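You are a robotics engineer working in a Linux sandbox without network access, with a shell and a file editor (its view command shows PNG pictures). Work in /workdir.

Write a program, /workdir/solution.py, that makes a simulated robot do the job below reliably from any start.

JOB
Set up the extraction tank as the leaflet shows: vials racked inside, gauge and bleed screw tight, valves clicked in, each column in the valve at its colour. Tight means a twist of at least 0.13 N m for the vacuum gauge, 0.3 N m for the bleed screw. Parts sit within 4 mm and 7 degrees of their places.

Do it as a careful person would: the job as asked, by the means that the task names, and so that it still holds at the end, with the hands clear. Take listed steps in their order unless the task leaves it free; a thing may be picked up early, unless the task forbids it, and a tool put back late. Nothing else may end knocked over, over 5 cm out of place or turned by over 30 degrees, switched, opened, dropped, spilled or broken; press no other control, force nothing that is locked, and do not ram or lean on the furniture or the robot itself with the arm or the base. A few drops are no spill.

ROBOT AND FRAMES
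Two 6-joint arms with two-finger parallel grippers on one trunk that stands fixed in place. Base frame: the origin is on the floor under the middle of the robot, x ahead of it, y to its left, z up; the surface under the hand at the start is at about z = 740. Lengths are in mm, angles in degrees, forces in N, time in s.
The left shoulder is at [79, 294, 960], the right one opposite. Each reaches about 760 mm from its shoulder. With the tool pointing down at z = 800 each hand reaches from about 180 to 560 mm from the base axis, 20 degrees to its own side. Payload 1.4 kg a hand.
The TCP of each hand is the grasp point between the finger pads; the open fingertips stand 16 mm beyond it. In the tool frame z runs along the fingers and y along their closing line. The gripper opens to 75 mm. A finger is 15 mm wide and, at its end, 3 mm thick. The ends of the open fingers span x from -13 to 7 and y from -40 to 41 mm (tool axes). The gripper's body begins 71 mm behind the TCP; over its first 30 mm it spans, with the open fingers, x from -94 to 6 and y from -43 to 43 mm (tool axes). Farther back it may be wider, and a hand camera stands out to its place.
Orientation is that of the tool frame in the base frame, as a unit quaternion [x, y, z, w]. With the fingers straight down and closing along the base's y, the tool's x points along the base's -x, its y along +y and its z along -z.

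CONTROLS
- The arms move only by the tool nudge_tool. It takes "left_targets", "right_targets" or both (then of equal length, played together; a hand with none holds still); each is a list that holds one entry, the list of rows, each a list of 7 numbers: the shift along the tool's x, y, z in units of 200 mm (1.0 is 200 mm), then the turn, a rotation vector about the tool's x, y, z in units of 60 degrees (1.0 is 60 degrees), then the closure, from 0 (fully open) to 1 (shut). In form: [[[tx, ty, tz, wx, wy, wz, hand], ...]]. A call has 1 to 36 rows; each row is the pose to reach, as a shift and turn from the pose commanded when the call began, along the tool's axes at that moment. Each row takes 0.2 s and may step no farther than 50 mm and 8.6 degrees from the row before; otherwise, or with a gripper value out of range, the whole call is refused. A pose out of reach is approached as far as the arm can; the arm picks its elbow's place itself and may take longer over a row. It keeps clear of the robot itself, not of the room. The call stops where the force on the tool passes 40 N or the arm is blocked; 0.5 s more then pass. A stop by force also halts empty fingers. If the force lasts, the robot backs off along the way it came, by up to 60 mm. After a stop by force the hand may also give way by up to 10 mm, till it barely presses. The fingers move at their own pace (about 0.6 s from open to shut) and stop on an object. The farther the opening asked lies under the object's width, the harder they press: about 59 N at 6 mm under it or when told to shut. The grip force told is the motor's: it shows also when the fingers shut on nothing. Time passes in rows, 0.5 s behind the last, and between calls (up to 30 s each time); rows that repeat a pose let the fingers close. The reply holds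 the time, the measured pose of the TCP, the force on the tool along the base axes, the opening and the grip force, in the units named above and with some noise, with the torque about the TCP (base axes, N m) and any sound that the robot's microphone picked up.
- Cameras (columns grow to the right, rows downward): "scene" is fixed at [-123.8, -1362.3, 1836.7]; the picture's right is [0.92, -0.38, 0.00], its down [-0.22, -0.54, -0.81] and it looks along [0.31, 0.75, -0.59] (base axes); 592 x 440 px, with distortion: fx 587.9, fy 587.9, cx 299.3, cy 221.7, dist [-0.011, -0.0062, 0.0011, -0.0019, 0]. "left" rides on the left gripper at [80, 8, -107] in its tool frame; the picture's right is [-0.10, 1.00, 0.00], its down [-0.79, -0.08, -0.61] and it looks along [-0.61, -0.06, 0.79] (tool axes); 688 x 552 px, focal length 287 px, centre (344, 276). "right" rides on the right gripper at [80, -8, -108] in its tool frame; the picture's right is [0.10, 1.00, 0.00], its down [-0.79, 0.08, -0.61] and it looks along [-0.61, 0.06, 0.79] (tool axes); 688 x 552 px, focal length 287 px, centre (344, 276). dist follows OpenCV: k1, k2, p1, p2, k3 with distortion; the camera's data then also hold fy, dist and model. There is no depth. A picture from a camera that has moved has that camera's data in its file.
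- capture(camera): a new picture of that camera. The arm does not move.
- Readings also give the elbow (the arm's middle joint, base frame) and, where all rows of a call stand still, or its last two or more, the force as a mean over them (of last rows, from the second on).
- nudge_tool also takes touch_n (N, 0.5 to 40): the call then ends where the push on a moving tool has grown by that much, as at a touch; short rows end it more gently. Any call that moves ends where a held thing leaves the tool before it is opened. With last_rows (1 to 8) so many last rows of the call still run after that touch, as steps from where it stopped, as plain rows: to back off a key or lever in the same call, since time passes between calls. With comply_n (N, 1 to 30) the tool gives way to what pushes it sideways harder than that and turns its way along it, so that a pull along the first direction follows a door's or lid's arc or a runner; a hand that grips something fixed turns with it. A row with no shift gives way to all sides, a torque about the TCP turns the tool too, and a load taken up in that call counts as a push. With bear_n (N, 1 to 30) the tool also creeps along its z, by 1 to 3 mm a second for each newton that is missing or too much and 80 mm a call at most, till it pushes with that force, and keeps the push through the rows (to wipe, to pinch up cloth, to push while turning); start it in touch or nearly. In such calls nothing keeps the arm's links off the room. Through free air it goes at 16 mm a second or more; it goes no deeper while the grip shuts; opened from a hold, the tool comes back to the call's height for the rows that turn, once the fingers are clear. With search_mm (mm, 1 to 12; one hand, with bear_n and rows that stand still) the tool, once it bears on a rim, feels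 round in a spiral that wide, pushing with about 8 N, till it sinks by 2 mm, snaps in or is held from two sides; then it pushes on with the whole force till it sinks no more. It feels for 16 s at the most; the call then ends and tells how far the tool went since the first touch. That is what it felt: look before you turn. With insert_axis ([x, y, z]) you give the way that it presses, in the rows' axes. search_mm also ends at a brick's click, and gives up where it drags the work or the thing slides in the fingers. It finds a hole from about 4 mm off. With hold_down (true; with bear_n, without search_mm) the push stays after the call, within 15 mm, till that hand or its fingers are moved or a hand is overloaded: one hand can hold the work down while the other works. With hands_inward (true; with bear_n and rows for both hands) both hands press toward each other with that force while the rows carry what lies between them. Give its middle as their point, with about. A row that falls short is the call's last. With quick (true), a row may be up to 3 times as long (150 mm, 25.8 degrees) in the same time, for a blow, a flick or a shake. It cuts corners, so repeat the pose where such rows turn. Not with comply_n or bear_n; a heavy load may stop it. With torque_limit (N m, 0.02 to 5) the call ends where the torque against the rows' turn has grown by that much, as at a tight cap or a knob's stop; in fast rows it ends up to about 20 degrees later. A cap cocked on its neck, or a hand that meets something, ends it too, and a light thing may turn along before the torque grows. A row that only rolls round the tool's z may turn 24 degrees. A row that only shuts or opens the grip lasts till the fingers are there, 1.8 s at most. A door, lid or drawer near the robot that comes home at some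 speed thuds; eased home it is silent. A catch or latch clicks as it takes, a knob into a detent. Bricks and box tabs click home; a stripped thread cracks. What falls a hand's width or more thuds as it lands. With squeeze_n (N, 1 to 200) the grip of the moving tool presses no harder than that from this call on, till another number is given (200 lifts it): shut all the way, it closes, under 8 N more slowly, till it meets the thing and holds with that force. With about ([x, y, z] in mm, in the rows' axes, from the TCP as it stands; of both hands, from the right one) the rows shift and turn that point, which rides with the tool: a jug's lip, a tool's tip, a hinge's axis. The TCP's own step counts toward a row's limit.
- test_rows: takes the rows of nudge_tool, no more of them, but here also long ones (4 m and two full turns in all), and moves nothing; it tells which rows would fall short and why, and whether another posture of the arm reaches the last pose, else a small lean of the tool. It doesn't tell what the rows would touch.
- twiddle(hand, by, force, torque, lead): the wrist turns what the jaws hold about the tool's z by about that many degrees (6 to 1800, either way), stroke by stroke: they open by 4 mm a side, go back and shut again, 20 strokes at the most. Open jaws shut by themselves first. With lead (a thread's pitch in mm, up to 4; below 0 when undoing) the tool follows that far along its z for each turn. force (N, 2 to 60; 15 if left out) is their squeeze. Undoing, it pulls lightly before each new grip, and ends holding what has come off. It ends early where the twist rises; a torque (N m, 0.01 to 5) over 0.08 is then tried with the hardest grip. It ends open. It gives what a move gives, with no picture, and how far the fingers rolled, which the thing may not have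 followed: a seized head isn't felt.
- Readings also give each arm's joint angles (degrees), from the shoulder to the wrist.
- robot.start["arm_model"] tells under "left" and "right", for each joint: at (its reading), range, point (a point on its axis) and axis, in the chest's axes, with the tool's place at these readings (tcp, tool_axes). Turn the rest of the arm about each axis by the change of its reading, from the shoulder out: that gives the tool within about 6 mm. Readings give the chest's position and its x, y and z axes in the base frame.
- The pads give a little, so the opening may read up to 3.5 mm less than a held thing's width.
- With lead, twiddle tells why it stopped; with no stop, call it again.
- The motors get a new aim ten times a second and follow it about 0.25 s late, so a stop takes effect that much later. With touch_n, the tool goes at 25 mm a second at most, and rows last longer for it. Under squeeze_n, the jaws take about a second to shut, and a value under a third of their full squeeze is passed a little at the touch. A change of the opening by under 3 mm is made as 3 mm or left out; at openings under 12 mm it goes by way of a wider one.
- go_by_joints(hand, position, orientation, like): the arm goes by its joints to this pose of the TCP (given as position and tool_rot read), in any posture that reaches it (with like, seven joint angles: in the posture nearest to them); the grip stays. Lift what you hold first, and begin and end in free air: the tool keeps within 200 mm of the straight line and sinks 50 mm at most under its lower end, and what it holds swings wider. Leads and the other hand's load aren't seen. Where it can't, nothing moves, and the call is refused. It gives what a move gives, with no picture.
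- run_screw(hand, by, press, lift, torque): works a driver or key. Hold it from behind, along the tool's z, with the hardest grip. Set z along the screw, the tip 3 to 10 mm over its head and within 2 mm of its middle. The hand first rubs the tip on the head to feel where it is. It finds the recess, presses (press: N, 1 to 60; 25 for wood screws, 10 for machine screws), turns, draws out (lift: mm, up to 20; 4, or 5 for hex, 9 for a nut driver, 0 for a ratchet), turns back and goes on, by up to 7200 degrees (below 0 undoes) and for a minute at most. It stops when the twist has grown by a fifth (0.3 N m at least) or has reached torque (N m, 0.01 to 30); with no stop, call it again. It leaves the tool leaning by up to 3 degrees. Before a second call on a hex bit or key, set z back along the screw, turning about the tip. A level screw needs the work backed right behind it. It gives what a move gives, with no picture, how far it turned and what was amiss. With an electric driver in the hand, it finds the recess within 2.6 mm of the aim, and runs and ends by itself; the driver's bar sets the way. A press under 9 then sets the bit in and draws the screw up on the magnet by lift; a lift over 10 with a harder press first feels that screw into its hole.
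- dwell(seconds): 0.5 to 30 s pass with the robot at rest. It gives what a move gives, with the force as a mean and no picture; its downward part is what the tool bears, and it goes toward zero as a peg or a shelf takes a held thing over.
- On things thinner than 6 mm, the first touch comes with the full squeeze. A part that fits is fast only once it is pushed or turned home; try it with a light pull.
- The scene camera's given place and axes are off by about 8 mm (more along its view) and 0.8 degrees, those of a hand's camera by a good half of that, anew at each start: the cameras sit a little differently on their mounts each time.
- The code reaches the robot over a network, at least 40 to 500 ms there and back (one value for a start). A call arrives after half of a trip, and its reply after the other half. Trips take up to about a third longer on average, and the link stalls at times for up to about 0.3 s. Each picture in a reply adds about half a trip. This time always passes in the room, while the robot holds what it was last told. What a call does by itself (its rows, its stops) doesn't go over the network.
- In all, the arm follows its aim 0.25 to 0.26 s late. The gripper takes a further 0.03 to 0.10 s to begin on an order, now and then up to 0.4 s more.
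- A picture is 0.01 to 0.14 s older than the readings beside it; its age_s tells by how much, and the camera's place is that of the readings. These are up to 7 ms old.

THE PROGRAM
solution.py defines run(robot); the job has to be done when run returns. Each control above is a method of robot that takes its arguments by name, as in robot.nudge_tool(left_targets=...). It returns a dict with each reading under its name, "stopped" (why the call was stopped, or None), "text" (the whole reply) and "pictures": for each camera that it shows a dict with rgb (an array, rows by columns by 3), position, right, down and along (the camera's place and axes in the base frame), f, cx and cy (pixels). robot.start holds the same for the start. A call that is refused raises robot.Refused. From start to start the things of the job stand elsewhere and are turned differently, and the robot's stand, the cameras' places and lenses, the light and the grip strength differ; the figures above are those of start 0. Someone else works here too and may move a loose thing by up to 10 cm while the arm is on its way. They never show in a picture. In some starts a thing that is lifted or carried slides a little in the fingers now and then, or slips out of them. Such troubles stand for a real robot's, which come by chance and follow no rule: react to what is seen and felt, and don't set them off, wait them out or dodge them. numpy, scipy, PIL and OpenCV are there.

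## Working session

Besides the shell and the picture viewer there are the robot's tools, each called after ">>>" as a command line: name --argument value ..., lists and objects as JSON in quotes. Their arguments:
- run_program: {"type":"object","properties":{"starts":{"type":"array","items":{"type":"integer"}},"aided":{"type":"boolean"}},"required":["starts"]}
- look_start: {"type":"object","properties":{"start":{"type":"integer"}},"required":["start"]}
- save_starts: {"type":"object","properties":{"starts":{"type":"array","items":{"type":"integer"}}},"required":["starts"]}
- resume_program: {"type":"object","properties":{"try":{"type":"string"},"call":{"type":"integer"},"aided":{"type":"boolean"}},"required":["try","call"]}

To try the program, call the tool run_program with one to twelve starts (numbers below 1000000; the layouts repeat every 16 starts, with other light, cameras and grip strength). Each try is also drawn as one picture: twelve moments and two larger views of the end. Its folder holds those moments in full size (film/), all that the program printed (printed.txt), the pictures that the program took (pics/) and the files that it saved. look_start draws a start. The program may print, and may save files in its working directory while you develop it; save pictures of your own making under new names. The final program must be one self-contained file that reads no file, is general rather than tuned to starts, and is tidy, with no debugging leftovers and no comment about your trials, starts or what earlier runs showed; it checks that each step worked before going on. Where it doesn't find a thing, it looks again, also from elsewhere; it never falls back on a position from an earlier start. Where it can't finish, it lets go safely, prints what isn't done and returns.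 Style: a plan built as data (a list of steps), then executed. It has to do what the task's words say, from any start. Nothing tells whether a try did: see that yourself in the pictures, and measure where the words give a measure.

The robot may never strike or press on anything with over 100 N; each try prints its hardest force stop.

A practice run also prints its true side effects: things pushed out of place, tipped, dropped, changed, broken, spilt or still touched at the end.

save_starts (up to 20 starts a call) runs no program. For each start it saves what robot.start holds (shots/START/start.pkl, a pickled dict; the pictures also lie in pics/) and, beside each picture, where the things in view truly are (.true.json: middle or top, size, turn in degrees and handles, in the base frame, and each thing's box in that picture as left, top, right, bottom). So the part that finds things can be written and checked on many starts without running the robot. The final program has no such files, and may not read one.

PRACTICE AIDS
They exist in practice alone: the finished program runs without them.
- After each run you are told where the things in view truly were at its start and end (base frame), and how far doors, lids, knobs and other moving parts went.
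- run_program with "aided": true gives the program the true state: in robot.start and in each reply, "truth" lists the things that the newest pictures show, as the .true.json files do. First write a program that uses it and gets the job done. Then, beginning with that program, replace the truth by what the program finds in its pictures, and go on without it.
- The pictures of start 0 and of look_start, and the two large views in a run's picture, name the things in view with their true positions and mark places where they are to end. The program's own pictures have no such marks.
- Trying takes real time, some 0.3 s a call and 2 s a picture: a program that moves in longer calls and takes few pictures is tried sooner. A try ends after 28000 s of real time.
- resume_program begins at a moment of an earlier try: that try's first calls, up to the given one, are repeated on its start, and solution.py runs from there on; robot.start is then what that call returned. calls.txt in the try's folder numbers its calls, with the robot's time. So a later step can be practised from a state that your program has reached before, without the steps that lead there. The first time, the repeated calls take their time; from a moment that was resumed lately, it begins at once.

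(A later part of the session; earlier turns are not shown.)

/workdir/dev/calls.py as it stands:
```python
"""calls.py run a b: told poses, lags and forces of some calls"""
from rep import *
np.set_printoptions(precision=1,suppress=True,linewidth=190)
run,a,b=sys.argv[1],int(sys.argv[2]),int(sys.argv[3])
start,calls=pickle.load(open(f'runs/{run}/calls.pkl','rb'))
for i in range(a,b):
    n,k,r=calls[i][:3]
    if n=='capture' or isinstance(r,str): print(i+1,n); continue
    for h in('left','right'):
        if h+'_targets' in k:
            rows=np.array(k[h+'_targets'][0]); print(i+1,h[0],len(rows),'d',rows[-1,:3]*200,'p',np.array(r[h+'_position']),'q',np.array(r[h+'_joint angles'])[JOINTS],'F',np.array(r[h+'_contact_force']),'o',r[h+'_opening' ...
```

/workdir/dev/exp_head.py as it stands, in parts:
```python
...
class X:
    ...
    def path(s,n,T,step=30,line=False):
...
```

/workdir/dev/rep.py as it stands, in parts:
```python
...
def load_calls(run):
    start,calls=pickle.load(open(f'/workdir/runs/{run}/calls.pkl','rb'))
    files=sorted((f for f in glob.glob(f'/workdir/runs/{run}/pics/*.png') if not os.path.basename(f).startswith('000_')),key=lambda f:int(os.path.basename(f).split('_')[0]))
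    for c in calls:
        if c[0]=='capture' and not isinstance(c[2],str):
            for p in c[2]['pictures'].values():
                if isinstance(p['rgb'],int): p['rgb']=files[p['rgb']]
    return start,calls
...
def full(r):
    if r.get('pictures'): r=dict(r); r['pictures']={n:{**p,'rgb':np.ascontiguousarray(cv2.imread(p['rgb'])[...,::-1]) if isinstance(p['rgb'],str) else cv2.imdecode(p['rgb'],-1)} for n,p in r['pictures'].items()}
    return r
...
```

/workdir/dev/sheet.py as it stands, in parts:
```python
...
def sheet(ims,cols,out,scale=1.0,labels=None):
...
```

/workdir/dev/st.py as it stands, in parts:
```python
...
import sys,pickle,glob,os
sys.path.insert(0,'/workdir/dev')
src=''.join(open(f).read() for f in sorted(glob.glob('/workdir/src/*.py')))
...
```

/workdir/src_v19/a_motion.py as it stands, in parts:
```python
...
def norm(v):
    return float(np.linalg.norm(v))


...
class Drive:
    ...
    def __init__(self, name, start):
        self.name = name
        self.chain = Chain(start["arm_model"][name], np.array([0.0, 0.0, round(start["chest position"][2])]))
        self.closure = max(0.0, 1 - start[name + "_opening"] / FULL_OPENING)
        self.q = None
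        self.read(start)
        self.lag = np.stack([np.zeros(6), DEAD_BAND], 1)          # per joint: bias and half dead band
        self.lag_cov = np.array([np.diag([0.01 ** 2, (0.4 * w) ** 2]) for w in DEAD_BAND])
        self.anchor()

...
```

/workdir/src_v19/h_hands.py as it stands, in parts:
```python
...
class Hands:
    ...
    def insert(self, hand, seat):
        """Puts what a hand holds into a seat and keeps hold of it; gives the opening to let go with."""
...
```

```bash
cd /workdir; awk '/STEP valve 5/{f=1} f' runs/019_start61/log.txt | cut -c1-170 | head -60; echo ......; grep "STEP\|PRINT\|NOT \|REFUSED\|RELOC\|MOVED\|leant\|COMB\|FLIPPED\|CAME\|SLID\|PHANTOM\|BUG\|bench at\|thud\|plan val" runs/019_start61/log.txt | cut -c1-170 | head -60
```

```text
 656  1541 STEP valve 5 clicked in
 656  1541   COMB valve
 684  1627   not shown valve [ 598.6 -233.7  749. ] [0.12, 0.48, 0.17]
 684  1627   not shown valve [ 598.6 -233.7  749. ] []
 684  1627   PHANTOM valve [ 598.6 -233.7  749. ]
 704  1722   not shown valve [ 150.5 -359.8  756.1] [0.08, 0.62]
 704  1722   not shown valve [ 150.5 -359.8  756.1] []
 704  1722   PHANTOM valve [ 150.5 -359.8  756.1]
 712  1771   not shown valve [  95.6 -479.2  747.5] [0.22, 0.03, 0.02]
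 712  1771   not shown valve [  95.6 -479.2  747.5] []
 712  1771   PHANTOM valve [  95.6 -479.2  747.5]
 734  1847   not shown valve [ 142.9 -115.7  747.3] [0.42]
 734  1847   not shown valve [ 149.4 -173.5  748.6] [0.52]
 734  1847   PHANTOM valve [ 149.4 -173.5  748.6]
 742  1899   not shown valve [ 148.5 -173.3  747.1] [0.51, 0.01]
 742  1899   not shown valve [ 148.5 -173.3  747.1] []
 742  1899   PHANTOM valve [ 148.5 -173.3  747.1]
 742  1899 PRINT Trouble with valve 5 clicked in: the valve is nowhere to be seen.
 742  1899   relocate valve
 756  1959   not shown valve [149.5 -82.2 746.5] [0.4]
 756  1959   not shown valve [137.4 -65.6 747.2] [0.42]
 756  1959   PHANTOM valve [137.4 -65.6 747.2]
 756  1959   COMB valve
 774  2018   not shown valve [ 147.3 -212.9  756.1] [0.37, 0.05]
 774  2018   not shown valve [ 147.3 -212.9  756.1] []
 774  2018   PHANTOM valve [ 147.3 -212.9  756.1]
 783  2062   not shown valve [232.8  49.2 747.3] [0.39, 0.45, 0.5]
 783  2062   not shown valve [232.9  49.2 747.3] []
 783  2062   PHANTOM valve [232.9  49.2 747.3]
 800  2128   not shown valve [147.6  47.  747.5] [0.26, 0.27]
 800  2128   not shown valve [149.9  57.  747.6] [0.47, 0.47]
 800  2128   PHANTOM valve [149.9  57.  747.6]
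 821  2236   not shown valve [ 151.4 -344.5  756.1] [0.12, 0.64]
 821  2236   not shown valve [ 151.4 -344.5  756.1] []
 821  2236   PHANTOM valve [ 151.4 -344.5  756.1]
 829  2290   not shown valve [148.4  59.3 746.9] [0.51, 0.39]
 829  2290   not shown valve [147.9  69.2 747.4] [0.45, 0.47]
 829  2290   PHANTOM valve [147.9  69.2 747.4]
 830  2301 Traceback (most recent call last):
  File "solution.py", line 2979, in execute
    if not perform(job,*step):
           ~~~~~~~^^^^^^^^^^^
  File "solution.py", line 2856, in perform
    action(job, *arguments)
    ~~~~~~^^^^^^^^^^^^^^^^^
  File "solution.py", line 2805, in click_valve
    self.bring_one("valve", self.port(k))
    ~~~~~~~~~~~~~~^^^^^^^^^^^^^^^^^^^^^^^
  File "solution.py", line 2786, in bring_one
    self.hands.bring(last, seat)
    ~~~~~~~~~~~~~~~~^^^^^^^^^^^^
  File "solution.py", line 2483, in bring
    self.eyes.review(thing)
    ~~~~~~~~~~~~~~~~^^^^^^^
  File "solution.py", line 1681, in review
    self.relocate(wanted.root())
    ~~~~~~~~~~~~~^^^^^^^^^^^^^^^
  File "solution.py", line 2921, in g
    r=f(self,*a,**k)
  File "solution.py", line 1704, in relocate
......
   0     0 STEP finding the parts
  70   232   PHANTOM valve [ 114.6 -451.   747.3]
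  70   232   bench at 152, parts from 179
  70   232 STEP drawing the tank within reach
 103   310 STEP the rack in the tank
 127   357 STEP drawing the tank nearer
 127   357 STEP vial 1 in the rack
 150   398 STEP vial 2 in the rack
 177   447 STEP vial 3 in the rack
 198   482 STEP vial 4 in the rack
 221   519 STEP vial 5 in the rack
 243   554 STEP checking the vials
 249   568 STEP the lid on the tank
 268   600 STEP the vacuum gauge screwed tight
 288   647   NOT ENTERED [ 1.6 -1.6  9.9] lean 0.4 
 369   830 STEP the bleed screw screwed tight
 503  1195 STEP valve 1 clicked in
 503  1195  plan valve [268.2  20.  760.5] axis [ 0. -0.  1.] right a0 w14 [ 0.   0.  25.5] cost 0.7   0.4s
 529  1249 STEP valve 2 clicked in
 529  1249  plan valve [316.1  20.  760.7] axis [-0. -0.  1.] right a0 w14 [ 0.   0.  25.5] cost 0.6   0.3s
 556  1311 STEP valve 3 clicked in
 556  1311  plan valve [364.3  20.  760.3] axis [-0. -0.  1.] right a0 w14 [ 0.   0.  25.5] cost 1.0   0.3s
 585  1371 STEP valve 4 clicked in
 585  1371  plan valve [511.7  46.3 744.1] axis [-0.1  1.  -0. ] left a-75 w14 [ 4.9  0.  24.7] cost 15.2 STOP [284.9 -87.2 747.2] None  6.0s
 603  1416  plan valve [287.4 -74.7 745.8] axis [-0.  1.  0.] right a65 w14 [-3.2  0.  29.2] cost 9.5   0.9s
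 656  1541 STEP valve 5 clicked in
 656  1541   COMB valve
 684  1627   PHANTOM valve [ 598.6 -233.7  749. ]
 704  1722   PHANTOM valve [ 150.5 -359.8  756.1]
 712  1771   PHANTOM valve [  95.6 -479.2  747.5]
 734  1847   PHANTOM valve [ 149.4 -173.5  748.6]
 742  1899   PHANTOM valve [ 148.5 -173.3  747.1]
 742  1899 PRINT Trouble with valve 5 clicked in: the valve is nowhere to be seen.
 756  1959   PHANTOM valve [137.4 -65.6 747.2]
 756  1959   COMB valve
 774  2018   PHANTOM valve [ 147.3 -212.9  756.1]
 783  2062   PHANTOM valve [232.9  49.2 747.3]
 800  2128   PHANTOM valve [149.9  57.  747.6]
 821  2236   PHANTOM valve [ 151.4 -344.5  756.1]
 829  2290   PHANTOM valve [147.9  69.2 747.4]
    if s.clock>min(LIMIT,T0[0]+STEP_LIMIT): raise Overtime()
 830  2301 PRINT .body.robot.capture(camera=hand.name)["pictures"][hand.name]
    if s.clock>min(LIMIT,T0[0]+STEP_LIMIT): raise Overtime()
```

```bash
cd /workdir; awk '/STEP column 3/{f=1} f' runs/019_start54/log.txt | cut -c1-170 | awk '/STEP column 4/{s=1} /STEP checking the lid/{s=0} !s' | head -90
```

```text
 859  1690 STEP column 3 in its valve
 859  1690  plan green [581.4 235.5 774.4] axis [0. 0. 1.] left a45 w15 [ 0.  0. 60.] cost 5.3   0.6s
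 862  1702   look l 
 864  1704   straddle (576 235 803 y0 p45) err [ 0.3 -0.6  0.1] open 32
 865  1706   grasp 18.4/14.8 26N
 867  1708   look l gre0.96 shift [ 2.4 -0.8 -6. ] 1.2deg
 869  1716   look l gre0.43 shift [0. 0. 0.] 0.0deg
 869  1716   carry (408 -142 957 y-90 p46) open 17.6 [ 1.  -5.7 28. ] lean 1.3
 871  1723   look r gre0.40 shift [-0.  0.  0.] 0.0deg
 872  1729   side look [ 1.  -5.7 28. ] -> [ 1.9 -5.1 26.2] lean 1.2
 879  1738    lower [-0.8  0.2 13.9] -> [ 0.7 -0.9  0.1] F [ 0.4 -2.1  3.8]
 880  1738   look l  shift [-0.  0.  0.] 0.0deg
 880  1738   entered [ 0.6 -1.   0.5] lean 0.2 
 882  1741      <nudge_tool>  heard: thud
 883  1743      <nudge_tool>  heard: thud, thud
 884  1743   look l gre0.48
 884  1743  put green [-0.   0.   0.5] lean 0.0
1009  1993 STEP checking the lid and the columns
1015  2009   not shown green [ 409.1 -138.9  904.4] [0.08, 0.24, 0.4]
1015  2009   relocate green
1022  2026   not shown green [ 409.2 -139.   904.4] [0.13, 0.2, 0.34]
1022  2026   not shown green [ 409.2 -139.   904.3] [0.14, 0.14, 0.39]
1022  2026   COMB green
1038  2067   not shown green [ 698.2 -243.9  767. ] [0.41, 0.29, 0.37]
1038  2067   not shown green [ 698.2 -243.9  767. ] []
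1038  2067   PHANTOM green [ 698.2 -243.9  767. ]
1044  2103   not shown green [ 427.7 -197.6  975.5] [0.16, 0.15, 0.1]
1044  2103   not shown green [ 427.7 -197.6  975.5] []
1044  2103   PHANTOM green [ 427.7 -197.6  975.5]
1076  2206   found green [ 694.4 -239.4  755.4]
1076  2206   RELOCATED green [ 409.1 -138.9  904.4] -> [ 694.4 -239.4  755.4] axis [ 0.9  0.4 -0.2]  None
1076  2206  plan green [ 694.4 -239.4  755.4] axis [ 0.9  0.4 -0.2] right a135 w15 [-4.6  0.  30.2] cost 19.6 STOP [ 340.4 -402.8  749.6] None  4.1s
1078  2214   look r gre0.34
1078  2214   relocate green
1084  2225   not shown green [ 692.7 -240.3  755.8] [0.15, 0.48, 0.61]
1084  2225   not shown green [ 692.7 -240.3  755.8] [0.15, 0.48, 0.61]
1084  2225   COMB green
1100  2263   not shown green [ 412.5 -213.8  982.5] [0.04, 0.18, 0.22]
1100  2263   not shown green [ 412.5 -213.8  982.5] []
1100  2263   PHANTOM green [ 412.5 -213.8  982.5]
1130  2370   not shown green [ 701.6 -243.4  749.4] [0.1, 0.58, 0.14]
1130  2370   not shown green [ 701.6 -243.4  749.4] []
1130  2370   PHANTOM green [ 701.6 -243.4  749.4]
1152  2460   not shown green [ 415.7 -164.8  969.7] [0.16, 0.12, 0.31]
1152  2460   not shown green [ 415.7 -164.8  969.7] []
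1152  2460   PHANTOM green [ 415.7 -164.8  969.7]
1152  2460 PRINT Trying again, since the green column is nowhere to be seen.
1152  2460   relocate green
1159  2502   COMB green
1175  2546   not shown green [ 705.4 -231.   750.2] [0.08, 0.19, 0.48]
1175  2546   not shown green [ 705.5 -231.   750.2] []
1175  2546   PHANTOM green [ 705.5 -231.   750.2]
1181  2582   not shown green [ 427.  -180.3  981.6] [0.12, 0.18, 0.07]
1181  2582   not shown green [ 427.  -180.3  981.6] []
1181  2582   PHANTOM green [ 427.  -180.3  981.6]
1213  2686   not shown green [ 694.3 -237.5  754.7] [0.12, 0.45, 0.57]
1213  2686   not shown green [ 692.7 -237.1  755.1] []
1213  2686   PHANTOM green [ 692.7 -237.1  755.1]
1227  2744 Traceback (most recent call last):
  File "solution.py", line 2979, in execute
    if not perform(job,*step):
           ~~~~~~~^^^^^^^^^^^
  File "solution.py", line 2856, in perform
    action(job, *arguments)
    ~~~~~~^^^^^^^^^^^^^^^^^
  File "solution.py", line 2826, in inspect
    self.hands.bring(thing, thing.goal)
    ~~~~~~~~~~~~~~~~^^^^^^^^^^^^^^^^^^^
  File "solution.py", line 2483, in bring
    self.eyes.review(thing)
    ~~~~~~~~~~~~~~~~^^^^^^^
  File "solution.py", line 1681, in review
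    self.relocate(wanted.root())
    ~~~~~~~~~~~~~^^^^^^^^^^^^^^^
  File "solution.py", line 2921, in g
    r=f(self,*a,**k)
  File "solution.py", line 1704, in relocate
    self.comb(thing, hand)
    ~~~~~~~~~^^^^^^^^^^^^^
  File "solution.py", line 2921, in g
    r=f(self,*a,**k)
  File "solution.py", line 1715, in comb
    for view in self.views_of(seer, looks, origin):
                ~~~~~~~~~~~~~^^^^^^^^^^^^^^^^^^^^^
  File "solution.py", line 1522, in views_of
    yield self.snap(hand)
          ~~~~~~~~~^^^^^^
  File "solution.py", line 1497, in snap
    picture = self.body.robot.capture(camera=hand.name)["pictures"][hand.name]
              ~~~~~~~~~~~~~~~~~~~~~~~^^^^^^^^^^^^^^^^^^
```

```bash
cd /workdir; cat src/b_shapes.py | sed -n 95,188p; for r in runs/018_* runs/019_*; do echo -n "$r: "; grep -A12 "plan \(red\|yellow\|green\|blue\|purple\)" $r/log.txt | awk '/ plan /{a=""; for(i=1;i<=NF;i++) if($i~/^a-?[0-9]+$/) a=$i; match($0,/w15 \[[^]]*\]/); h=substr($0,RSTART+5,RLENGTH-6); n=split(h,hh," "); z=hh[n]} / grasp /{split($4,w,"/"); printf "%s@%d:%s ",a,z,w[1]} / carry /{printf "%s | ",$7}'; echo; done
```

```text
                if (facing[a] & facing[b]).any() and (a & b & 1 or not flat):
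                    points.append(spaced(corners[a], corners[b], step))
                    directions.append(np.tile(unit(corners[b] - corners[a]), (len(points[-1]), 1)))
        for x, y, radius, low, high in self.rods:
            angles = np.linspace(0, 2 * np.pi, max(8, int(2 * np.pi * radius / step)), endpoint=False)
            ring = np.c_[np.cos(angles), np.sin(angles), 0 * angles]
            for z in ([high] if high - low < 0.2 else [low, high]):
                points.append([x, y, z] + radius * ring)
                directions.append(np.cross(UP, ring))
            away = eye[:2] - [x, y]
            if high - low > 1 and norm(away) > radius:
                for sign in (-1, 1):
                    angle = np.arctan2(away[1], away[0]) + sign * np.arccos(radius / norm(away))
                    foot = np.array([x + radius * np.cos(angle), y + radius * np.sin(angle), low])
                    points.append(spaced(foot, foot + (high - low) * UP, step))
                    directions.append(np.tile(UP, (len(points[-1]), 1)))
        points, directions = np.vstack(points), np.vstack(directions)
        return points[points[:, 2] > self.shaded_to], directions[points[:, 2] > self.shaded_to]

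    @cached_property
    def cloud(self):
        """Points on the surface, a few millimetres apart."""
        points = []
        for corners in self.corners:
            for a, b, c in FACES:
                u, v = corners[b] - corners[a], corners[c] - corners[a]
                s, t = (w.reshape(-1, 1) for w in np.meshgrid(*(np.linspace(0, 1, int(norm(w) / 8) + 2) for w in (u, v))))
                points.append(corners[a] + s * u + t * v + s * t * (corners[b | c] - corners[b] - v))
        for x, y, radius, low, high in self.rods:
            s, t = np.meshgrid(np.linspace(0, 2 * np.pi, int(0.8 * radius) + 6, endpoint=False),
                               np.linspace(low, high, int((high - low) / 8) + 2))
            points.append(np.c_[x + radius * np.cos(s.ravel()), y + radius * np.sin(s.ravel()), t.ravel()])
        points = np.vstack(points)
        return points[np.unique(np.round(points / 1.5), axis=0, return_index=True)[1]]

    def distance(self, points):
        """How far each point is from the shape at least; below zero inside."""
        x, y, z = points = np.ascontiguousarray(points.T)
        across, along, radius, low, high = self.rods.T[..., None]
        bricks = (self.normals @ points - self.offsets[..., None]).max(1, initial=-np.inf)
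        rods = np.maximum(np.sqrt((x - across) ** 2 + (y - along) ** 2) - radius, np.maximum(low - z, z - high))
        return np.vstack([bricks, rods]).min(0)


def decal(z):
    return z, z + 0.1


SHAPES = {
    "tank": Shape(brick(142, 50, (0, 7), "black"), brick(130.2, 39, (7, 12.7), "floor"),
                  *walls(130, 39, 7, (12.7, 92), "glass"), *walls(130.4, 39.2, 7.5, (92, 92.7), "black")),
    "rack": Shape(brick(121, 30, (0, 2.8), "teal"), brick(99.8, 14, (2.8, 9.2), "teal"), brick(99.8, 14, (32, 51.7), "teal"),
                  *[brick(sorted((92.4 * s, 99.8 * s)), 14, (9.2, 32), "teal") for s in (-1, 1)],
                  *[brick(sorted((92.4 * s, 99.8 * s)), 9.6, (51.7, 69.3), "teal") for s in (-1, 1)],
                  *[rod(8.3, decal(51.7), "pit", x) for x in SLOTS]),
    "lid": Shape(brick(122, 31, (0, 6), "black"), brick(130, 39, (6, 11.9), "grey"), brick(126, 15.1, (11.9, 25.6), "grey"),
                 *[brick((x - 12, x + 12), y, decal(11.9), colour)
                   for x, colour in zip(SLOTS, COLOURS) for y in ((-35, -19), (19, 35))],
                 *[rod(3.3, decal(25.6), "hole", x) for x in SLOTS],
                 *[rod(4.8, (25.6, 37), "grey", x) for x in (-STUD, STUD)], shaded_to=10),
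    "strip": Shape(brick(117.8, 16, (0, 14), "slate"), *[rod(3.8, decal(14), "hole", x) for x in STORES]),
    "tray": Shape(brick(117.8, 19, (0, 24.3), "slate")),
    "vial": Shape(rod(7.4, (0, 66), "brown"), rod(6.3, decal(66), "hole")),
    "gauge": Shape(rod(9.3, (0, 14.5), "brass"), rod(20, (14.5, 33), "black"), rod(18.2, decal(33), "white")),
    "screw": Shape(rod(9.1, (0, 13.3), "brass"), rod(13, (13.3, 26), "brass")),
    "valve": Shape(rod(3.1, (0, 10), "white"), rod(5.6, (10, 18), "black"), rod(7.2, (18, 32), "black"),
                   rod(3.8, decal(32), "hole")),
    **{colour: Shape(rod(3, (0, 10), "white"), rod(7.4, (10, 23), "white"), rod(7.4, (23, 54.5), colour),
                     rod(7.4, (54.5, 67.7), "white"), rod(9.6, (67.7, 70), "white")) for colour in COLOURS},
}

TRUNK = Shape(brick((-65, 158), 428, (780, 855), "black"), brick((-70, 10), 40, (855, 1500), "black"),
              *[brick((0, 120), (y - 55, y + 55), (855, 1030), "black") for y in (-300, 300)])

# Cuts through a finger along the tool's z: z, front x, back x, thickness.
FINGER = np.array([[16, 4, -3, 2], [13, 6.5, -6.3, 2.5], [6, 6.5, -12.5, 3.7], [-2, 6.5, -19.1, 5.2],
                   [-12, 6.5, -25.3, 6.8], [-27, 6.5, -34.8, 12.9], [-42, 6.5, -45, 19.3], [-71, 6.5, -94, 24]])


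@lru_cache(maxsize=None)
def gripper(opening, side, seen=False):
    """The hand in its tool frame; side is 1 for the left hand and -1 for the right.

    The fingers' backs are seen to be hollow, but take up room as if they were straight."""
    cuts = FINGER.copy()
    if not seen:
        cuts[1:, 2] = np.interp(-FINGER[1:, 0], -FINGER[[1, -1], 0], FINGER[[1, -1], 2])
    fingers = [(np.array([[cut[1 + a], sign * (opening / 2 + b * cut[3]), cut[0]]
                          for a in (0, 1) for b in (0, 1) for cut in pair]), "black")
               for sign in (-1, 1) for pair in zip(cuts, cuts[1:])]
    camera = apply(frame([80, 8 * side, -107.5], turn([0, np.radians(-37.7), 0])), brick((-42, 8), 15, (-27, 3), "glass")[0])
    return Shape(*fingers, brick((-94, 7), max(43, opening / 2 + 22), (-101, -71), "black"),
                 brick((-80, 2), opening / 2 + 1, (-71, -62), "black"),
                 rod(33, (-215, -101), "black", -44), (camera, "glass"), brick((-15, 70), 12, (-143, -120), "glass"))
runs/018_start64: a30@60:17.8 y30 | a30@60:17.8 y28 | a30@60:18.6 y-75 | a55@32:16.7 y45 | a30@60:18.4 y30 | 
runs/018_start65: a55@32:16.5 y-60 | a-15@48:14.3 y-91 | a55@36:16.5 y30 | a-15@32:15.4 y-89 | a45@60:18.7 y60 | 
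runs/018_start66: a-15@32:14.7 y75 | a-30@34:15.1 y-151 | a-15@32:15.1 y-150 | a30@60:17.8 y-89 | a30@60:18.3 y-75 | 
runs/018_start68: a30@45:16.6 y15 | a-15@32:15.4 y-76 | a45@60:18.2 y60 | a-15@32:14.9 y-75 | a-15@32:14.6 y-90 | 
runs/018_start69: 
runs/018_start70: a30@60:18.1 y-45 | a-15@32:14.5 y-60 | a45@60:18.0 y-89 | a-30@45:15.1 y-75 | a120@59:18.8 y-1 | a65@48:18.0 y30 | a-30@45:15.1 y-90 | a-38@62:18.9 y-210 | 
runs/018_start73: a15@60:18.4 y-30 | a15@60:18.6 y-89 | a30@60:18.6 y-75 | a30@60:18.9 y-89 | a30@60:18.4 y-90 | 
runs/018_start74: a30@60:18.2 y-45 | a-105@56:15.0 y-0 | a-38@34:15.0 y-75 | a45@60:17.8 y-90 | a-15@32:15.0 y-75 | a-90@30:15.0 y0 | a-38@34:15.0 y-90 | 
runs/018_start75: a30@60:18.5 y-44 | a30@60:18.0 y44 | a45@60:18.4 y0 | a30@60:18.5 y45 | a45@60:18.4 y30 | 
runs/018_start79: 
runs/018_start83: a-15@32:14.8 y75 | a-30@32:15.3 y-154 | a30@60:18.2 y-89 | a30@60:18.2 y29 | a30@60:18.2 y-76 | 
runs/018_start87: a-15@32:15.2 y75 | a30@60:18.6 y-89 | a30@60:18.0 y-90 | a30@60:18.6 y-75 | a30@60:18.3 y-75 | 
runs/019_start111: a-15@32:14.4 y75 | a30@60:18.1 y-90 | a55@64:18.8 y-90 | a30@60:18.5 y-60 | a45@64:18.8 y0 | 
runs/019_start51: a-15@32:14.8 y75 | a-15@48:17.0 y-150 | a30@60:18.1 y-90 | a30@60:17.8 y45 | a30@60:18.1 y-76 | 
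runs/019_start53: a30@45:16.8 y-45 | a-15@32:14.4 y-75 | a45@60:17.9 y45 | a30@60:17.9 y45 | a30@60:17.9 y45 | 
runs/019_start54: a30@60:18.4 y-45 | a-15@32:14.6 y-61 | a45@60:18.4 y-90 | a120@59:18.7 y88 | a55@36:16.9 y28 | a-30@45:15.1 y-90 | 
runs/019_start56: a30@60:18.4 y-45 | a30@60:18.0 y60 | a30@60:18.2 y-75 | a30@60:18.2 y-75 | a30@60:17.8 y60 | 
runs/019_start60: a30@60:18.6 y-45 | a30@60:18.1 y-90 | a45@60:18.1 y45 | a-15@32:15.0 y-60 | a55@60:18.8 y60 | a30@60:18.1 y-75 | 
runs/019_start61: 
runs/019_start62: a30@60:18.2 y-45 | a30@60:18.4 y44 | a45@60:18.4 y-90 | a45@60:18.5 y15 | a30@60:18.4 y45 | 
runs/019_start82: a-15@32:14.6 y-135 | a-15@48:17.1 y-150 | a-15@32:15.4 y-150 | a30@60:17.9 y-89 | a30@60:18.5 y-75 | 
runs/019_start85: 
runs/019_start90: a30@60:18.2 y-45 | a-90@58:14.6 y44 | a-38@47:14.4 y-75 | a30@60:17.9 y-89 | a-15@32:15.4 y-60 | a-90@43:15.0 y-0 | a-38@34:14.8 y-75 | 
runs/019_start95: a-15@32:14.8 y75 | a30@60:18.6 y-89 | a75@63:18.8 y-16 | a30@60:18.6 y-74 | a45@64:18.8 y-0 | 
```

```bash
cd /workdir; cat dev/show.py | head -30; python dev/show.py 019_start54 864,867,869,871,880,884
```

```text
"""show.py run call[,call..] [scale] [crop radius] [kind]: pictures of a run with the belief drawn in"""
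from rep import *
def picture(run,call,s=1.,r=None,kind=None,wire=True,cache={}):
    if run not in cache: cache[run]=load_calls(run)[1],pickle.load(open(f'runs/{run}/looks.pkl','rb'))
    calls,L=cache[run]; k=max(i for i in range(min(call,len(calls))) if calls[i][0]=='capture'); p=list(full(calls[k][2])['pictures'].values())[0]
    im=np.ascontiguousarray(cv2.resize(p['rgb'][...,::-1],None,fx=s,fy=s,interpolation=cv2.INTER_CUBIC)); c=np.array([344,276]); at=np.array([344,150])
    for l in [l for l in L if l['call']==k+1]:
        eye=l['eye']; best=1e9
        for kd,T,sh in l['things']:
            P=(apply(T,SHAPES[kd].edges(apply(inverse(T),eye[:3,3]),3 if s<3 else 1.5)[0])-eye[:3,3])@eye[:3,:3]; P=P[P[:,2]>30]
            px=c-.5+p['f']*P[:,:2]/P[:,2:]
            if kd==kind and len(P) and P[:,2].mean()<best: best=P[:,2].mean(); at=px.mean(0)
            for q in px[(np.abs(px-c)<400).all(1)] if wire else (): cv2.circle(im,tuple(np.round(((q+.5)*s-.5)*16).astype(int)),int(7*s**.5),(0,255,0) if sh is None or sh>.55 else (0,0,255),-1,cv2.LINE_AA,4)
    if r: x,y=int(np.clip(at[0],r,688-r)*s),int(np.clip(at[1],r,552-r)*s); r=int(r*s); im=im[y-r:y+r,x-r:x+r]
    im=np.ascontiguousarray(im[::-1,::-1]); cv2.putText(im,'%s %d'%(run[-7:],k+1),(4,14),0,.45,(0,255,255),1); return im
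if __name__=='__main__':
    a=sys.argv[1:]; s=float(a[2]) if len(a)>2 else .7; r=int(a[3]) if len(a)>3 else None
    ims=[picture(a[0],int(c.rstrip('n')),s,r,a[4] if len(a)>4 else None,c[-1]!='n') for c in a[1].split(',')]
    sheet(ims,max(1,min(len(ims),1500//ims[0].shape[1])),'v/a.png')
```

View /workdir/v/a.png

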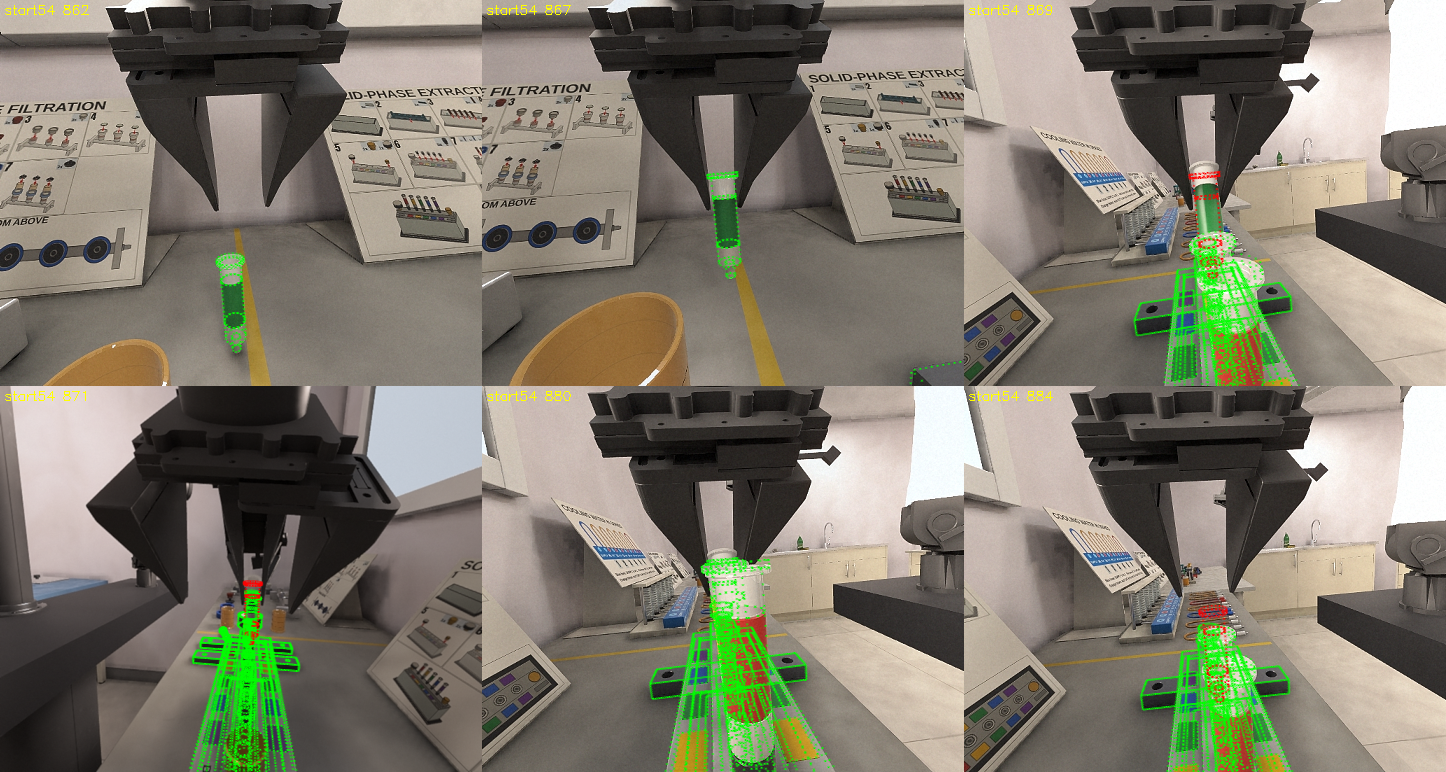

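```bash
cd /workdir; python dev/show.py 019_start54 867n,869n,869,871n,880n,884n 2.4 100 green
```

```text
(no output)
```

View /workdir/v/a.png

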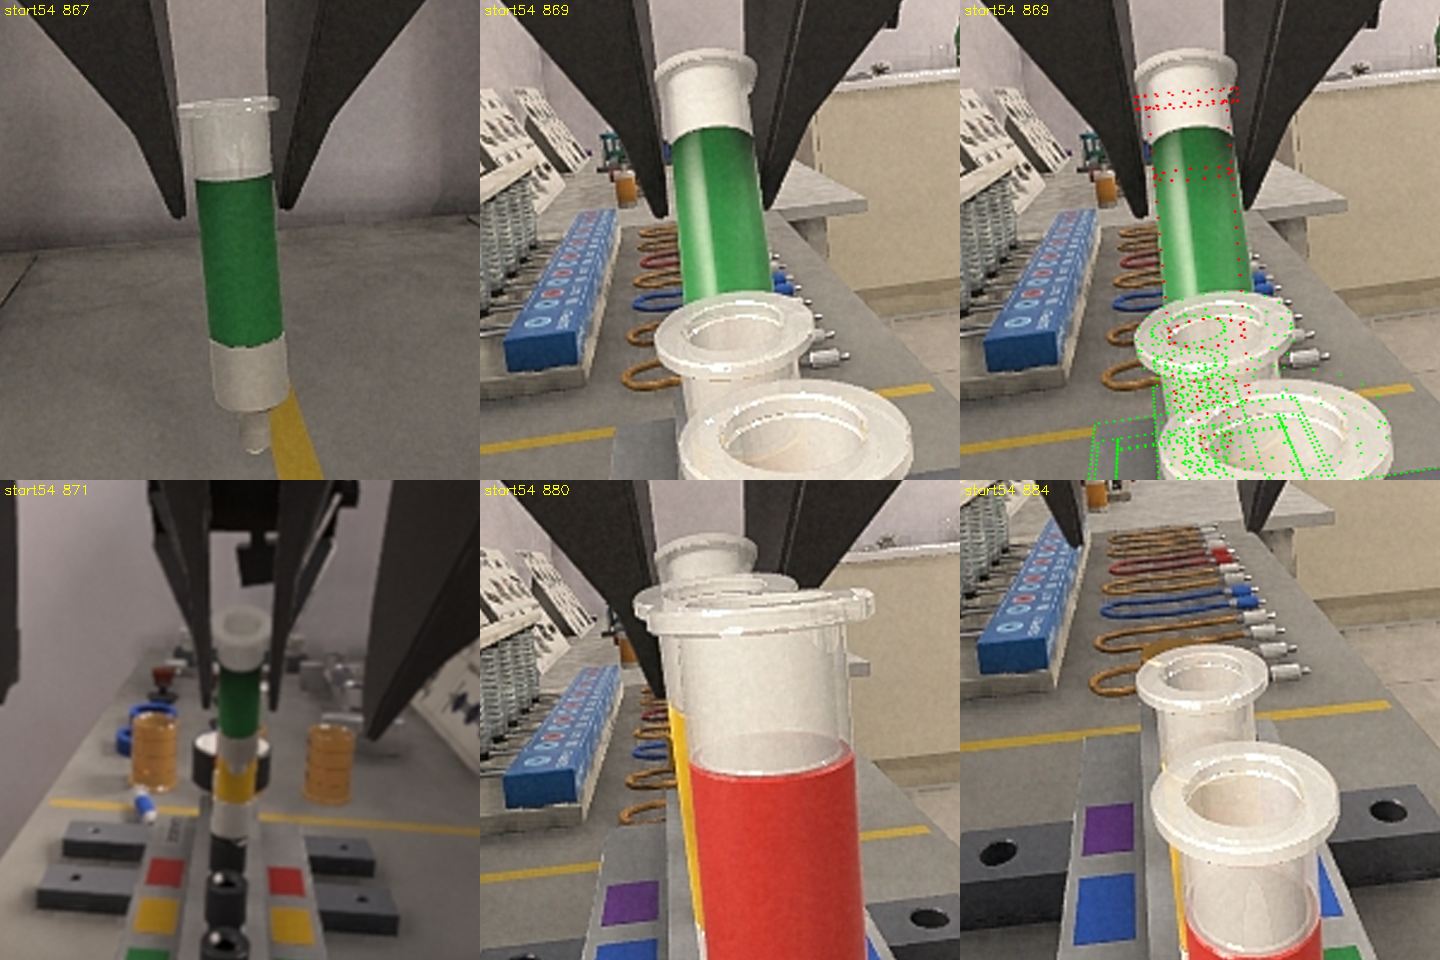

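```bash
cd /workdir; python dev/show.py 019_start60 792n,795n,795,799n,799,803 2.4 100 yellow; python dev/calls.py 019_start54 866 870;  python dev/calls.py 019_start60 791 796; cat src/e_room.py
```

```text
867 capture
868 l 36 d [  44.2 -380.3 -186.1] p [ 419.  -146.   963.1] q [ 44.9  43.3  57.5  40.5  59.6 -35.3] F [-1.1  0.8  0.8] o 17.6 
869 capture
870 r 22 d [ 30.  263.3  13.5] p [ 403.  -230.1  975.9] q [ -1.4  14.   92.8  71.4  48.1 -88.1] F [-1.7  0.3 -1.1] o 75.1 
792 capture
793 l 36 d [-161.9 -307.3  -60.4] p [ 415.6 -117.4 1004.6] q [ 45.2  42.9  45.4  58.6  65.  -45.5] F [-3.2  3.  -1.6] o 18.1 
794 l 5 d [33.8 -5.3 22.7] p [ 417.1 -106.1  964.3] q [ 44.4  46.1  46.9  59.3  66.4 -41.2] F [-1.1  1.7  0. ] o 18.1 
795 capture
796 l 4 d [-6.7 -4.  -5.1] p [ 414.4 -104.8  959.8] q [ 45.2  50.9  37.9  67.   68.5 -41.4] F [ 2.8 -1.8  1.2] o 18.1 

# ---------------------------------------------------------------- keeping clear

AMPLE = 20.0                                      # more clearance than this is of no interest
WRIST_MOTOR = [0, 25, 50, 72]                     # how far the middle of it stands out along the fifth axis
LIFT = np.radians([0, -6, 0, 3, 0, 0])            # a change of posture that raises the hand
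ROAM = np.radians([9, 6, 12, 14, 12, 18])         # how far a detour strays at each bend


class Room:
    """What one hand, and what it carries, has to keep clear of."""

    def __init__(self, belief, hand, without=(), alone=False):
        self.hand, self.area = hand, belief.area
        self.floor = min([BENCH] + [apply(thing.pose(), thing.shape.extremes)[:, 2].min() for thing in without])
        solids = [(thing.shape, thing.pose()) for thing in belief.known() if thing not in without and thing.root() is not hand]
        solids.append((TRUNK, np.eye(4)))
        self.solids = [(shape, inverse(T)) for shape, T in solids]
        self.boxes = np.array([np.sort(apply(T, shape.extremes), 0)[[0, -1]] for shape, T in solids])
        other = belief.other(hand)
        T, joints, axes = other.state()
        links = [spaced(a, b, 40) for a, b in zip(joints[1:4], joints[2:5])] + [joints[4] + 20 * other.side * axes[4]]
        self.balls = np.vstack(links + [apply(T, [[-44, 0, -150], [-50, -25, -80], [-50, 25, -80], [0, 0, -25], [50, 0, -115]])])
        if alone:
            self.balls = self.balls[:0]

    def distance(self, points, margins=0.0):
        """The least distance of some points from the surroundings, less their margins."""
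        margins, points = np.broadcast_to(margins, len(points)), np.ascontiguousarray(points.T)
        low, high, height = points.min(1), points.max(1), points[2] - self.floor
        least = min(AMPLE, (height - margins).min() + 2)
        if self.area is None:
            least = min(least, height.min() - 120)
        else:
            # Whatever stands around the job's own parts is taken to rise steeply.
            (_, right), (back, left) = self.area
            beyond = np.maximum(points[0] - back, np.maximum(points[1] - left, right - points[1])) - 20
            least = min(least, (np.maximum((height - 2.4 * beyond) / 2.6, height - 240) - margins)[beyond > 0].min(initial=AMPLE))
        apart = np.linalg.norm(np.maximum(np.maximum(self.boxes[:, 0] - high, low - self.boxes[:, 1]), 0), axis=1) - margins.max()
        for k in np.argsort(apart):
            if apart[k] > max(least, 0):
                break
            shape, into = self.solids[k]
            local = into[:3, :3] @ points + into[:3, 3:]
            near = (np.abs(local - shape.centre[:, None]) < (shape.half + max(least, 0) + margins.max())[:, None]).all(0)
            if near.any():
                least = min(least, (shape.distance(local[:, near].T) - margins[near]).min())
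        for ball in self.balls[np.linalg.norm(self.balls - np.clip(self.balls, low, high), axis=1) < 65 + AMPLE]:
            least = min(least, np.linalg.norm(points - ball[:, None], axis=0).min() - 65)
        return least

    def clearance(self, T, opening):
        """Of the hand at a frame; the farther from the fingertips, the more room is asked for."""
        cloud = gripper(round(opening), self.hand.side).cloud
        return self.distance(apply(T, cloud), 0.045 * (np.linalg.norm(cloud, axis=1) + 10))

    def arm_room(self, q, opening):
        """Of the forearm and the wrist at a posture, and of the hand from the robot's body."""
        T, joints, axes = self.hand.forward(q)
        wrist = apply(T, self.hand.chain.wrist)
        motor = wrist + np.outer(WRIST_MOTOR, self.hand.side * axes[4])
        links = np.vstack([spaced(joints[2], joints[3], 30), spaced(joints[3], wrist, 20), motor])
        return min(self.distance(links, 46.0), self.hand.trunk_room(q, opening) - 11)

    def passage(self, q, opening):
        """Of the hand, its forearm and its load at a posture."""
        T = self.hand.forward(q)[0]
        least = min(self.clearance(T, opening), self.arm_room(q, opening))
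        held = self.hand.held
        return least if held is None else min(least, self.distance(apply(T @ held.local, held.shape.cloud)))

    def course(self, postures, mm=14.0):
        """Postures a short way apart along straight joint moves."""
        out = []
        for a, b in zip(postures, postures[1:]):
            way, degrees = gap(self.hand.chain.forward(a)[0], self.hand.chain.forward(b)[0])
            count = int(max(way, 2.2 * degrees, 3 * np.degrees(np.abs(b - a).max())) / mm) + 1
            out += [a + (b - a) * (k + 1) / count for k in range(count)]
        return out

    def route(self, start, goal, opening, least_lift=0):
        """Postures to pass on a clear way between two others: with the arm raised as far as is needed, or else by a detour."""
        hand, random = self.hand, np.random.default_rng(least_lift)
        ends = [(hand.chain.forward(q)[0][:3, 3], self.passage(q, opening)) for q in (start, goal)]

        def is_clear(postures, wanted):
            course = self.course(postures)
            return all(hand.leeway(q) > 0 for q in postures if q is not start and q is not goal) and all(
                self.passage(q, opening) > min(wanted, *(least - 1.5 + wanted / 100 * norm(hand.chain.forward(q)[0][:3, 3] - p)
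                                                         for p, least in ends))
                for q in (course[k] for k in random.permutation(len(course))))

        for lifts in sorted(product(range(least_lift, 5), repeat=2), key=sum):
            vias = [q + lift * LIFT for q, lift in zip((start, goal), lifts) if lift]
            if is_clear([start, *vias, goal], 15):
                return [*vias, goal]
        trees = [[start]], [[goal]]
        for k in range(1500):
            wanted, tree, facing = max(15 - k / 50, 4), trees[k % 2], trees[1 - k % 2]
            branch = tree[random.integers(len(tree)) if k % 4 < 2 else 0]
            q = branch[-1] + random.uniform(0.1, 1.2) * (random.uniform(0, 4) * LIFT + random.normal(size=6) * ROAM)
            if is_clear([branch[-1], q], wanted):
                tree.append(branch + [q])
                nearest = min(facing, key=lambda other: norm(other[-1] - q) + 0.2 * len(other))
                if is_clear([q, nearest[-1]], wanted):
                    return (tree[-1] + nearest[::-1])[::1 - 2 * (k % 2)][1:]
        raise Trouble("there is no clear way for the %s hand" % hand.name)


# ---------------------------------------------------------------- moving the hands

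class Arms:
    """Moves the hands by what is believed of them."""

    def __init__(self, body, belief):
        self.body, self.belief = body, belief

    def sync(self):
        self.belief.advance(self.body.readings())

    def follow(self, hand, path, wrenches=None, **options):
        done = self.body.follow({hand.name: path}, wrenches and {hand.name: wrenches}, **options)
        self.sync()
        return done

    def open(self, hand, mm, **options):
        hand.drive.closure = float(np.clip(1 - mm / FULL_OPENING, 0, 1))
        self.body.send({hand.name: [hand.drive.aim] * 3}, **options)
        self.sync()

    def check_hold(self, hand):
        if hand.held is not None and not hand.holds():
            raise Trouble("the %s has slipped out" % hand.held.name)

    def travel(self, hand, goal, opening=None):
        """Goes to a posture by a clear way; by a higher one if it is stopped."""
        if opening is not None:
            hand.drive.closure = 1 - opening / FULL_OPENING
        self.sync()
        for least_lift in range(3):
            room = Room(self.belief, hand)
            course = np.array([hand.q] + room.course([hand.q] + room.route(hand.q, goal, max(hand.opening, opening or 0), least_lift)))
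            count = int(0.55 * len(course)) + 2
            along = (1 - np.cos(np.linspace(0, np.pi, count + 1)[1:])) / 2 * (len(course) - 1)
            done = self.follow(hand, list(np.array([np.interp(along, np.arange(len(course)), joint) for joint in course.T]).T))
            self.check_hold(hand)
            if done:
                return
        raise Trouble("the %s arm was stopped on its way" % hand.name)

    def rise(self, hand, mm):
        """Lifts a hand straight up, as far as it gets."""
        start = hand.pose()
        path = [hand.solve(shifted(start, z * UP)) for z in np.linspace(0, mm, int(abs(mm) / 9) + 2)[1:]]
        path = [q for q in path if q is not None]
        if path:
            self.follow(hand, path)

    def relax(self, hand):
        self.follow(hand, [hand.q] * 2, slop=0)

    def rest_posture(self, hand):
        return hand.solve(tool([270, 440 * hand.side, 1000], 30 * hand.side, 10))

    def park(self, hand):
        self.sync()
        if np.abs(hand.q - self.rest_posture(hand)).max() > 0.15:
            self.travel(hand, self.rest_posture(hand))

    def straight(self, hand, goal, mm=12.0, start=None):
        """Postures along a straight line to a frame."""
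        start = hand.pose() if start is None else start
        way, degrees = gap(start, goal)
        count = int(max(way, 2.5 * degrees) / mm) + 1
        path = [hand.solve(blend(start, goal, (k + 1) / count)) for k in range(count)]
        if path[-1] is None:
            raise Trouble("the %s hand can't reach that far" % hand.name)
        return [q for q in path if q is not None]
```

View /workdir/v/a.png

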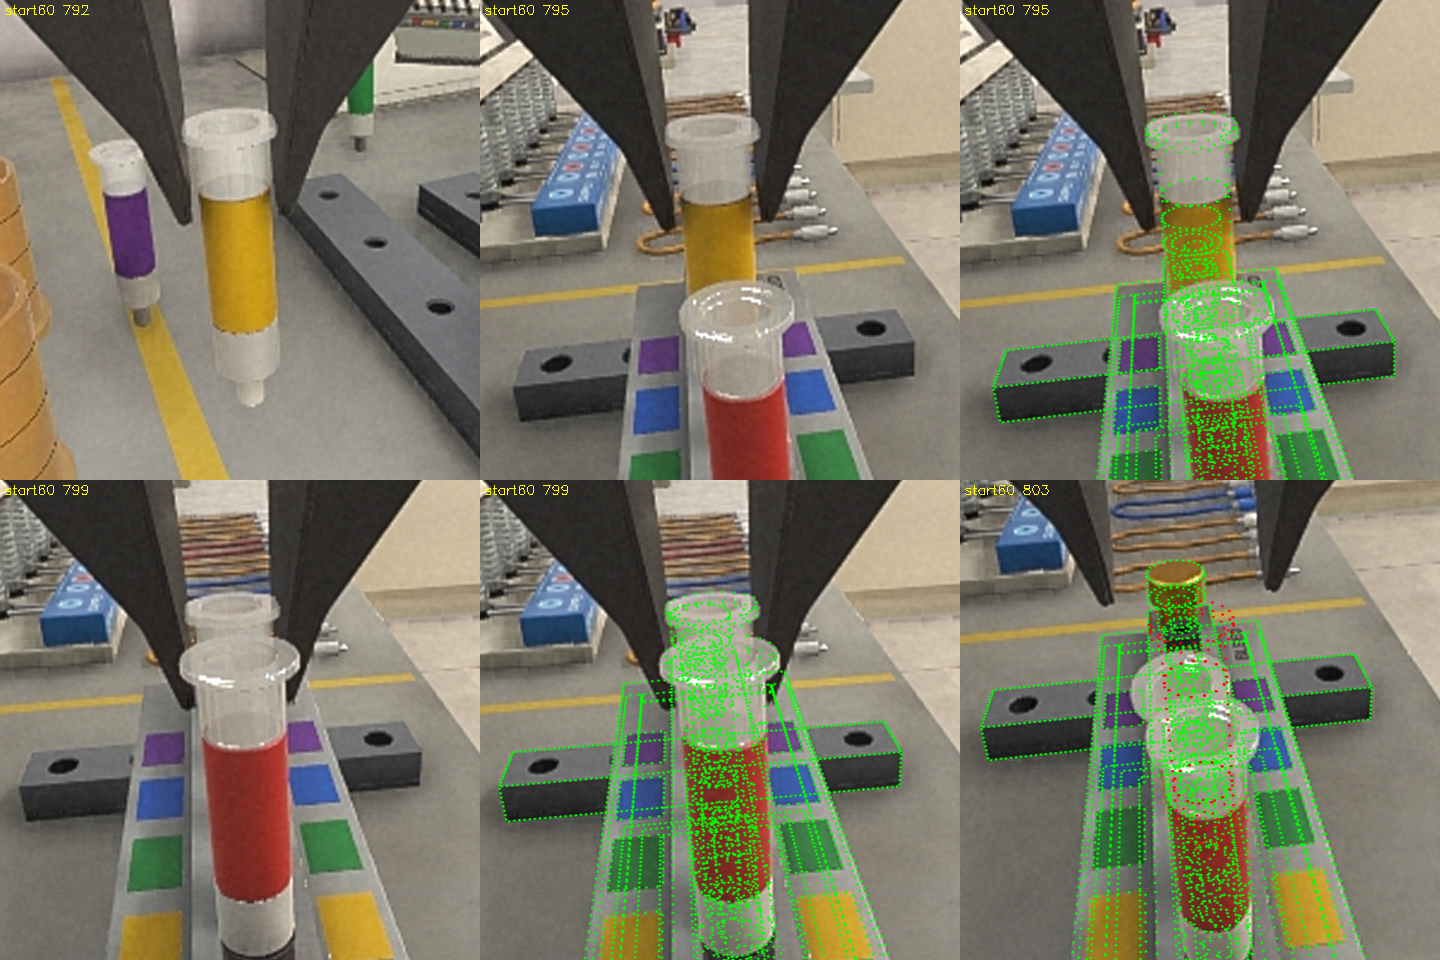

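```bash
cd /workdir; sed -n 205,223p src/h_hands.py; cat > /tmp/crop.py <<'E'
import sys; sys.path.insert(0,'/workdir/dev')
from rep import *
# crop.py run x,y,z calls.. : crops round a point by the nominal camera
run=sys.argv[1]; P=np.array(eval(sys.argv[2]),float); calls=load_calls(run)[1]; ims=[]
ks=[k for k in range(int(sys.argv[3]),int(sys.argv[4])) if calls[k][0]=='capture']
for k in ks:
    p=list(full(calls[k][2])['pictures'].values())[0]; d=P-np.array(p['position']); l=np.array([d@p['right'],d@p['down'],d@p['along']])
    if l[2]<30: continue
    px=np.array([p['cx'],p['cy']])+p['f']*l[:2]/l[2]
    if not(20<px[0]<668 and 20<px[1]<532) or norm(d)>float(sys.argv[5]): continue
    r=60; x,y=int(np.clip(px[0],r,688-r)),int(np.clip(px[1],r,552-r))
    im=np.ascontiguousarray(cv2.resize(p['rgb'][y-r:y+r,x-r:x+r,::-1],None,fx=2.5,fy=2.5,interpolation=cv2.INTER_CUBIC)[::-1,::-1]); cv2.putText(im,'%d %dmm'%(k+1,norm(d)),(4,14),0,.5,(0,255,255),1); ims.append(im)
sheet(ims[:15],5,'v/a.png')
E
cp /tmp/crop.py dev/crop.py; python dev/crop.py 019_start61 231,51,747 0 790 270
```

```text
        """Lines a held thing up just over a seat's mouth and lowers it with a light push."""
        for attempt in range(5):
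            mouth = self.aim_at(hand, seat, final, seat.depth + 4)
            high = shifted(mouth, 9 * UP)
            self.arms.follow(hand, self.arms.straight(hand, high) + self.arms.straight(hand, mouth, 4, high), slop=5)
            if offset_from(hand.held, seat)[0] < 0.7 + 0.2 * attempt + 0.8 * hand.held.big:
                break
        self.lower(hand, self.height(hand, seat) - max(seat.depth - 15, seat.slack - 7))
        if seat.depth > 15 and hand.held.big:
            self.eyes.look(hand)
        for _ in range(3):
            beside, above, _ = offset_from(hand.held, seat)
            if seat.depth > 15 and above < seat.depth - 8 and beside < 4 + 3 * hand.held.big:
                self.sink(hand, seat, final)
            above = self.height(hand, seat)
            if above > seat.slack - 3:
                self.press(hand, [5])
            if not 8 < self.height(hand, seat) < above - 4:
                break
```

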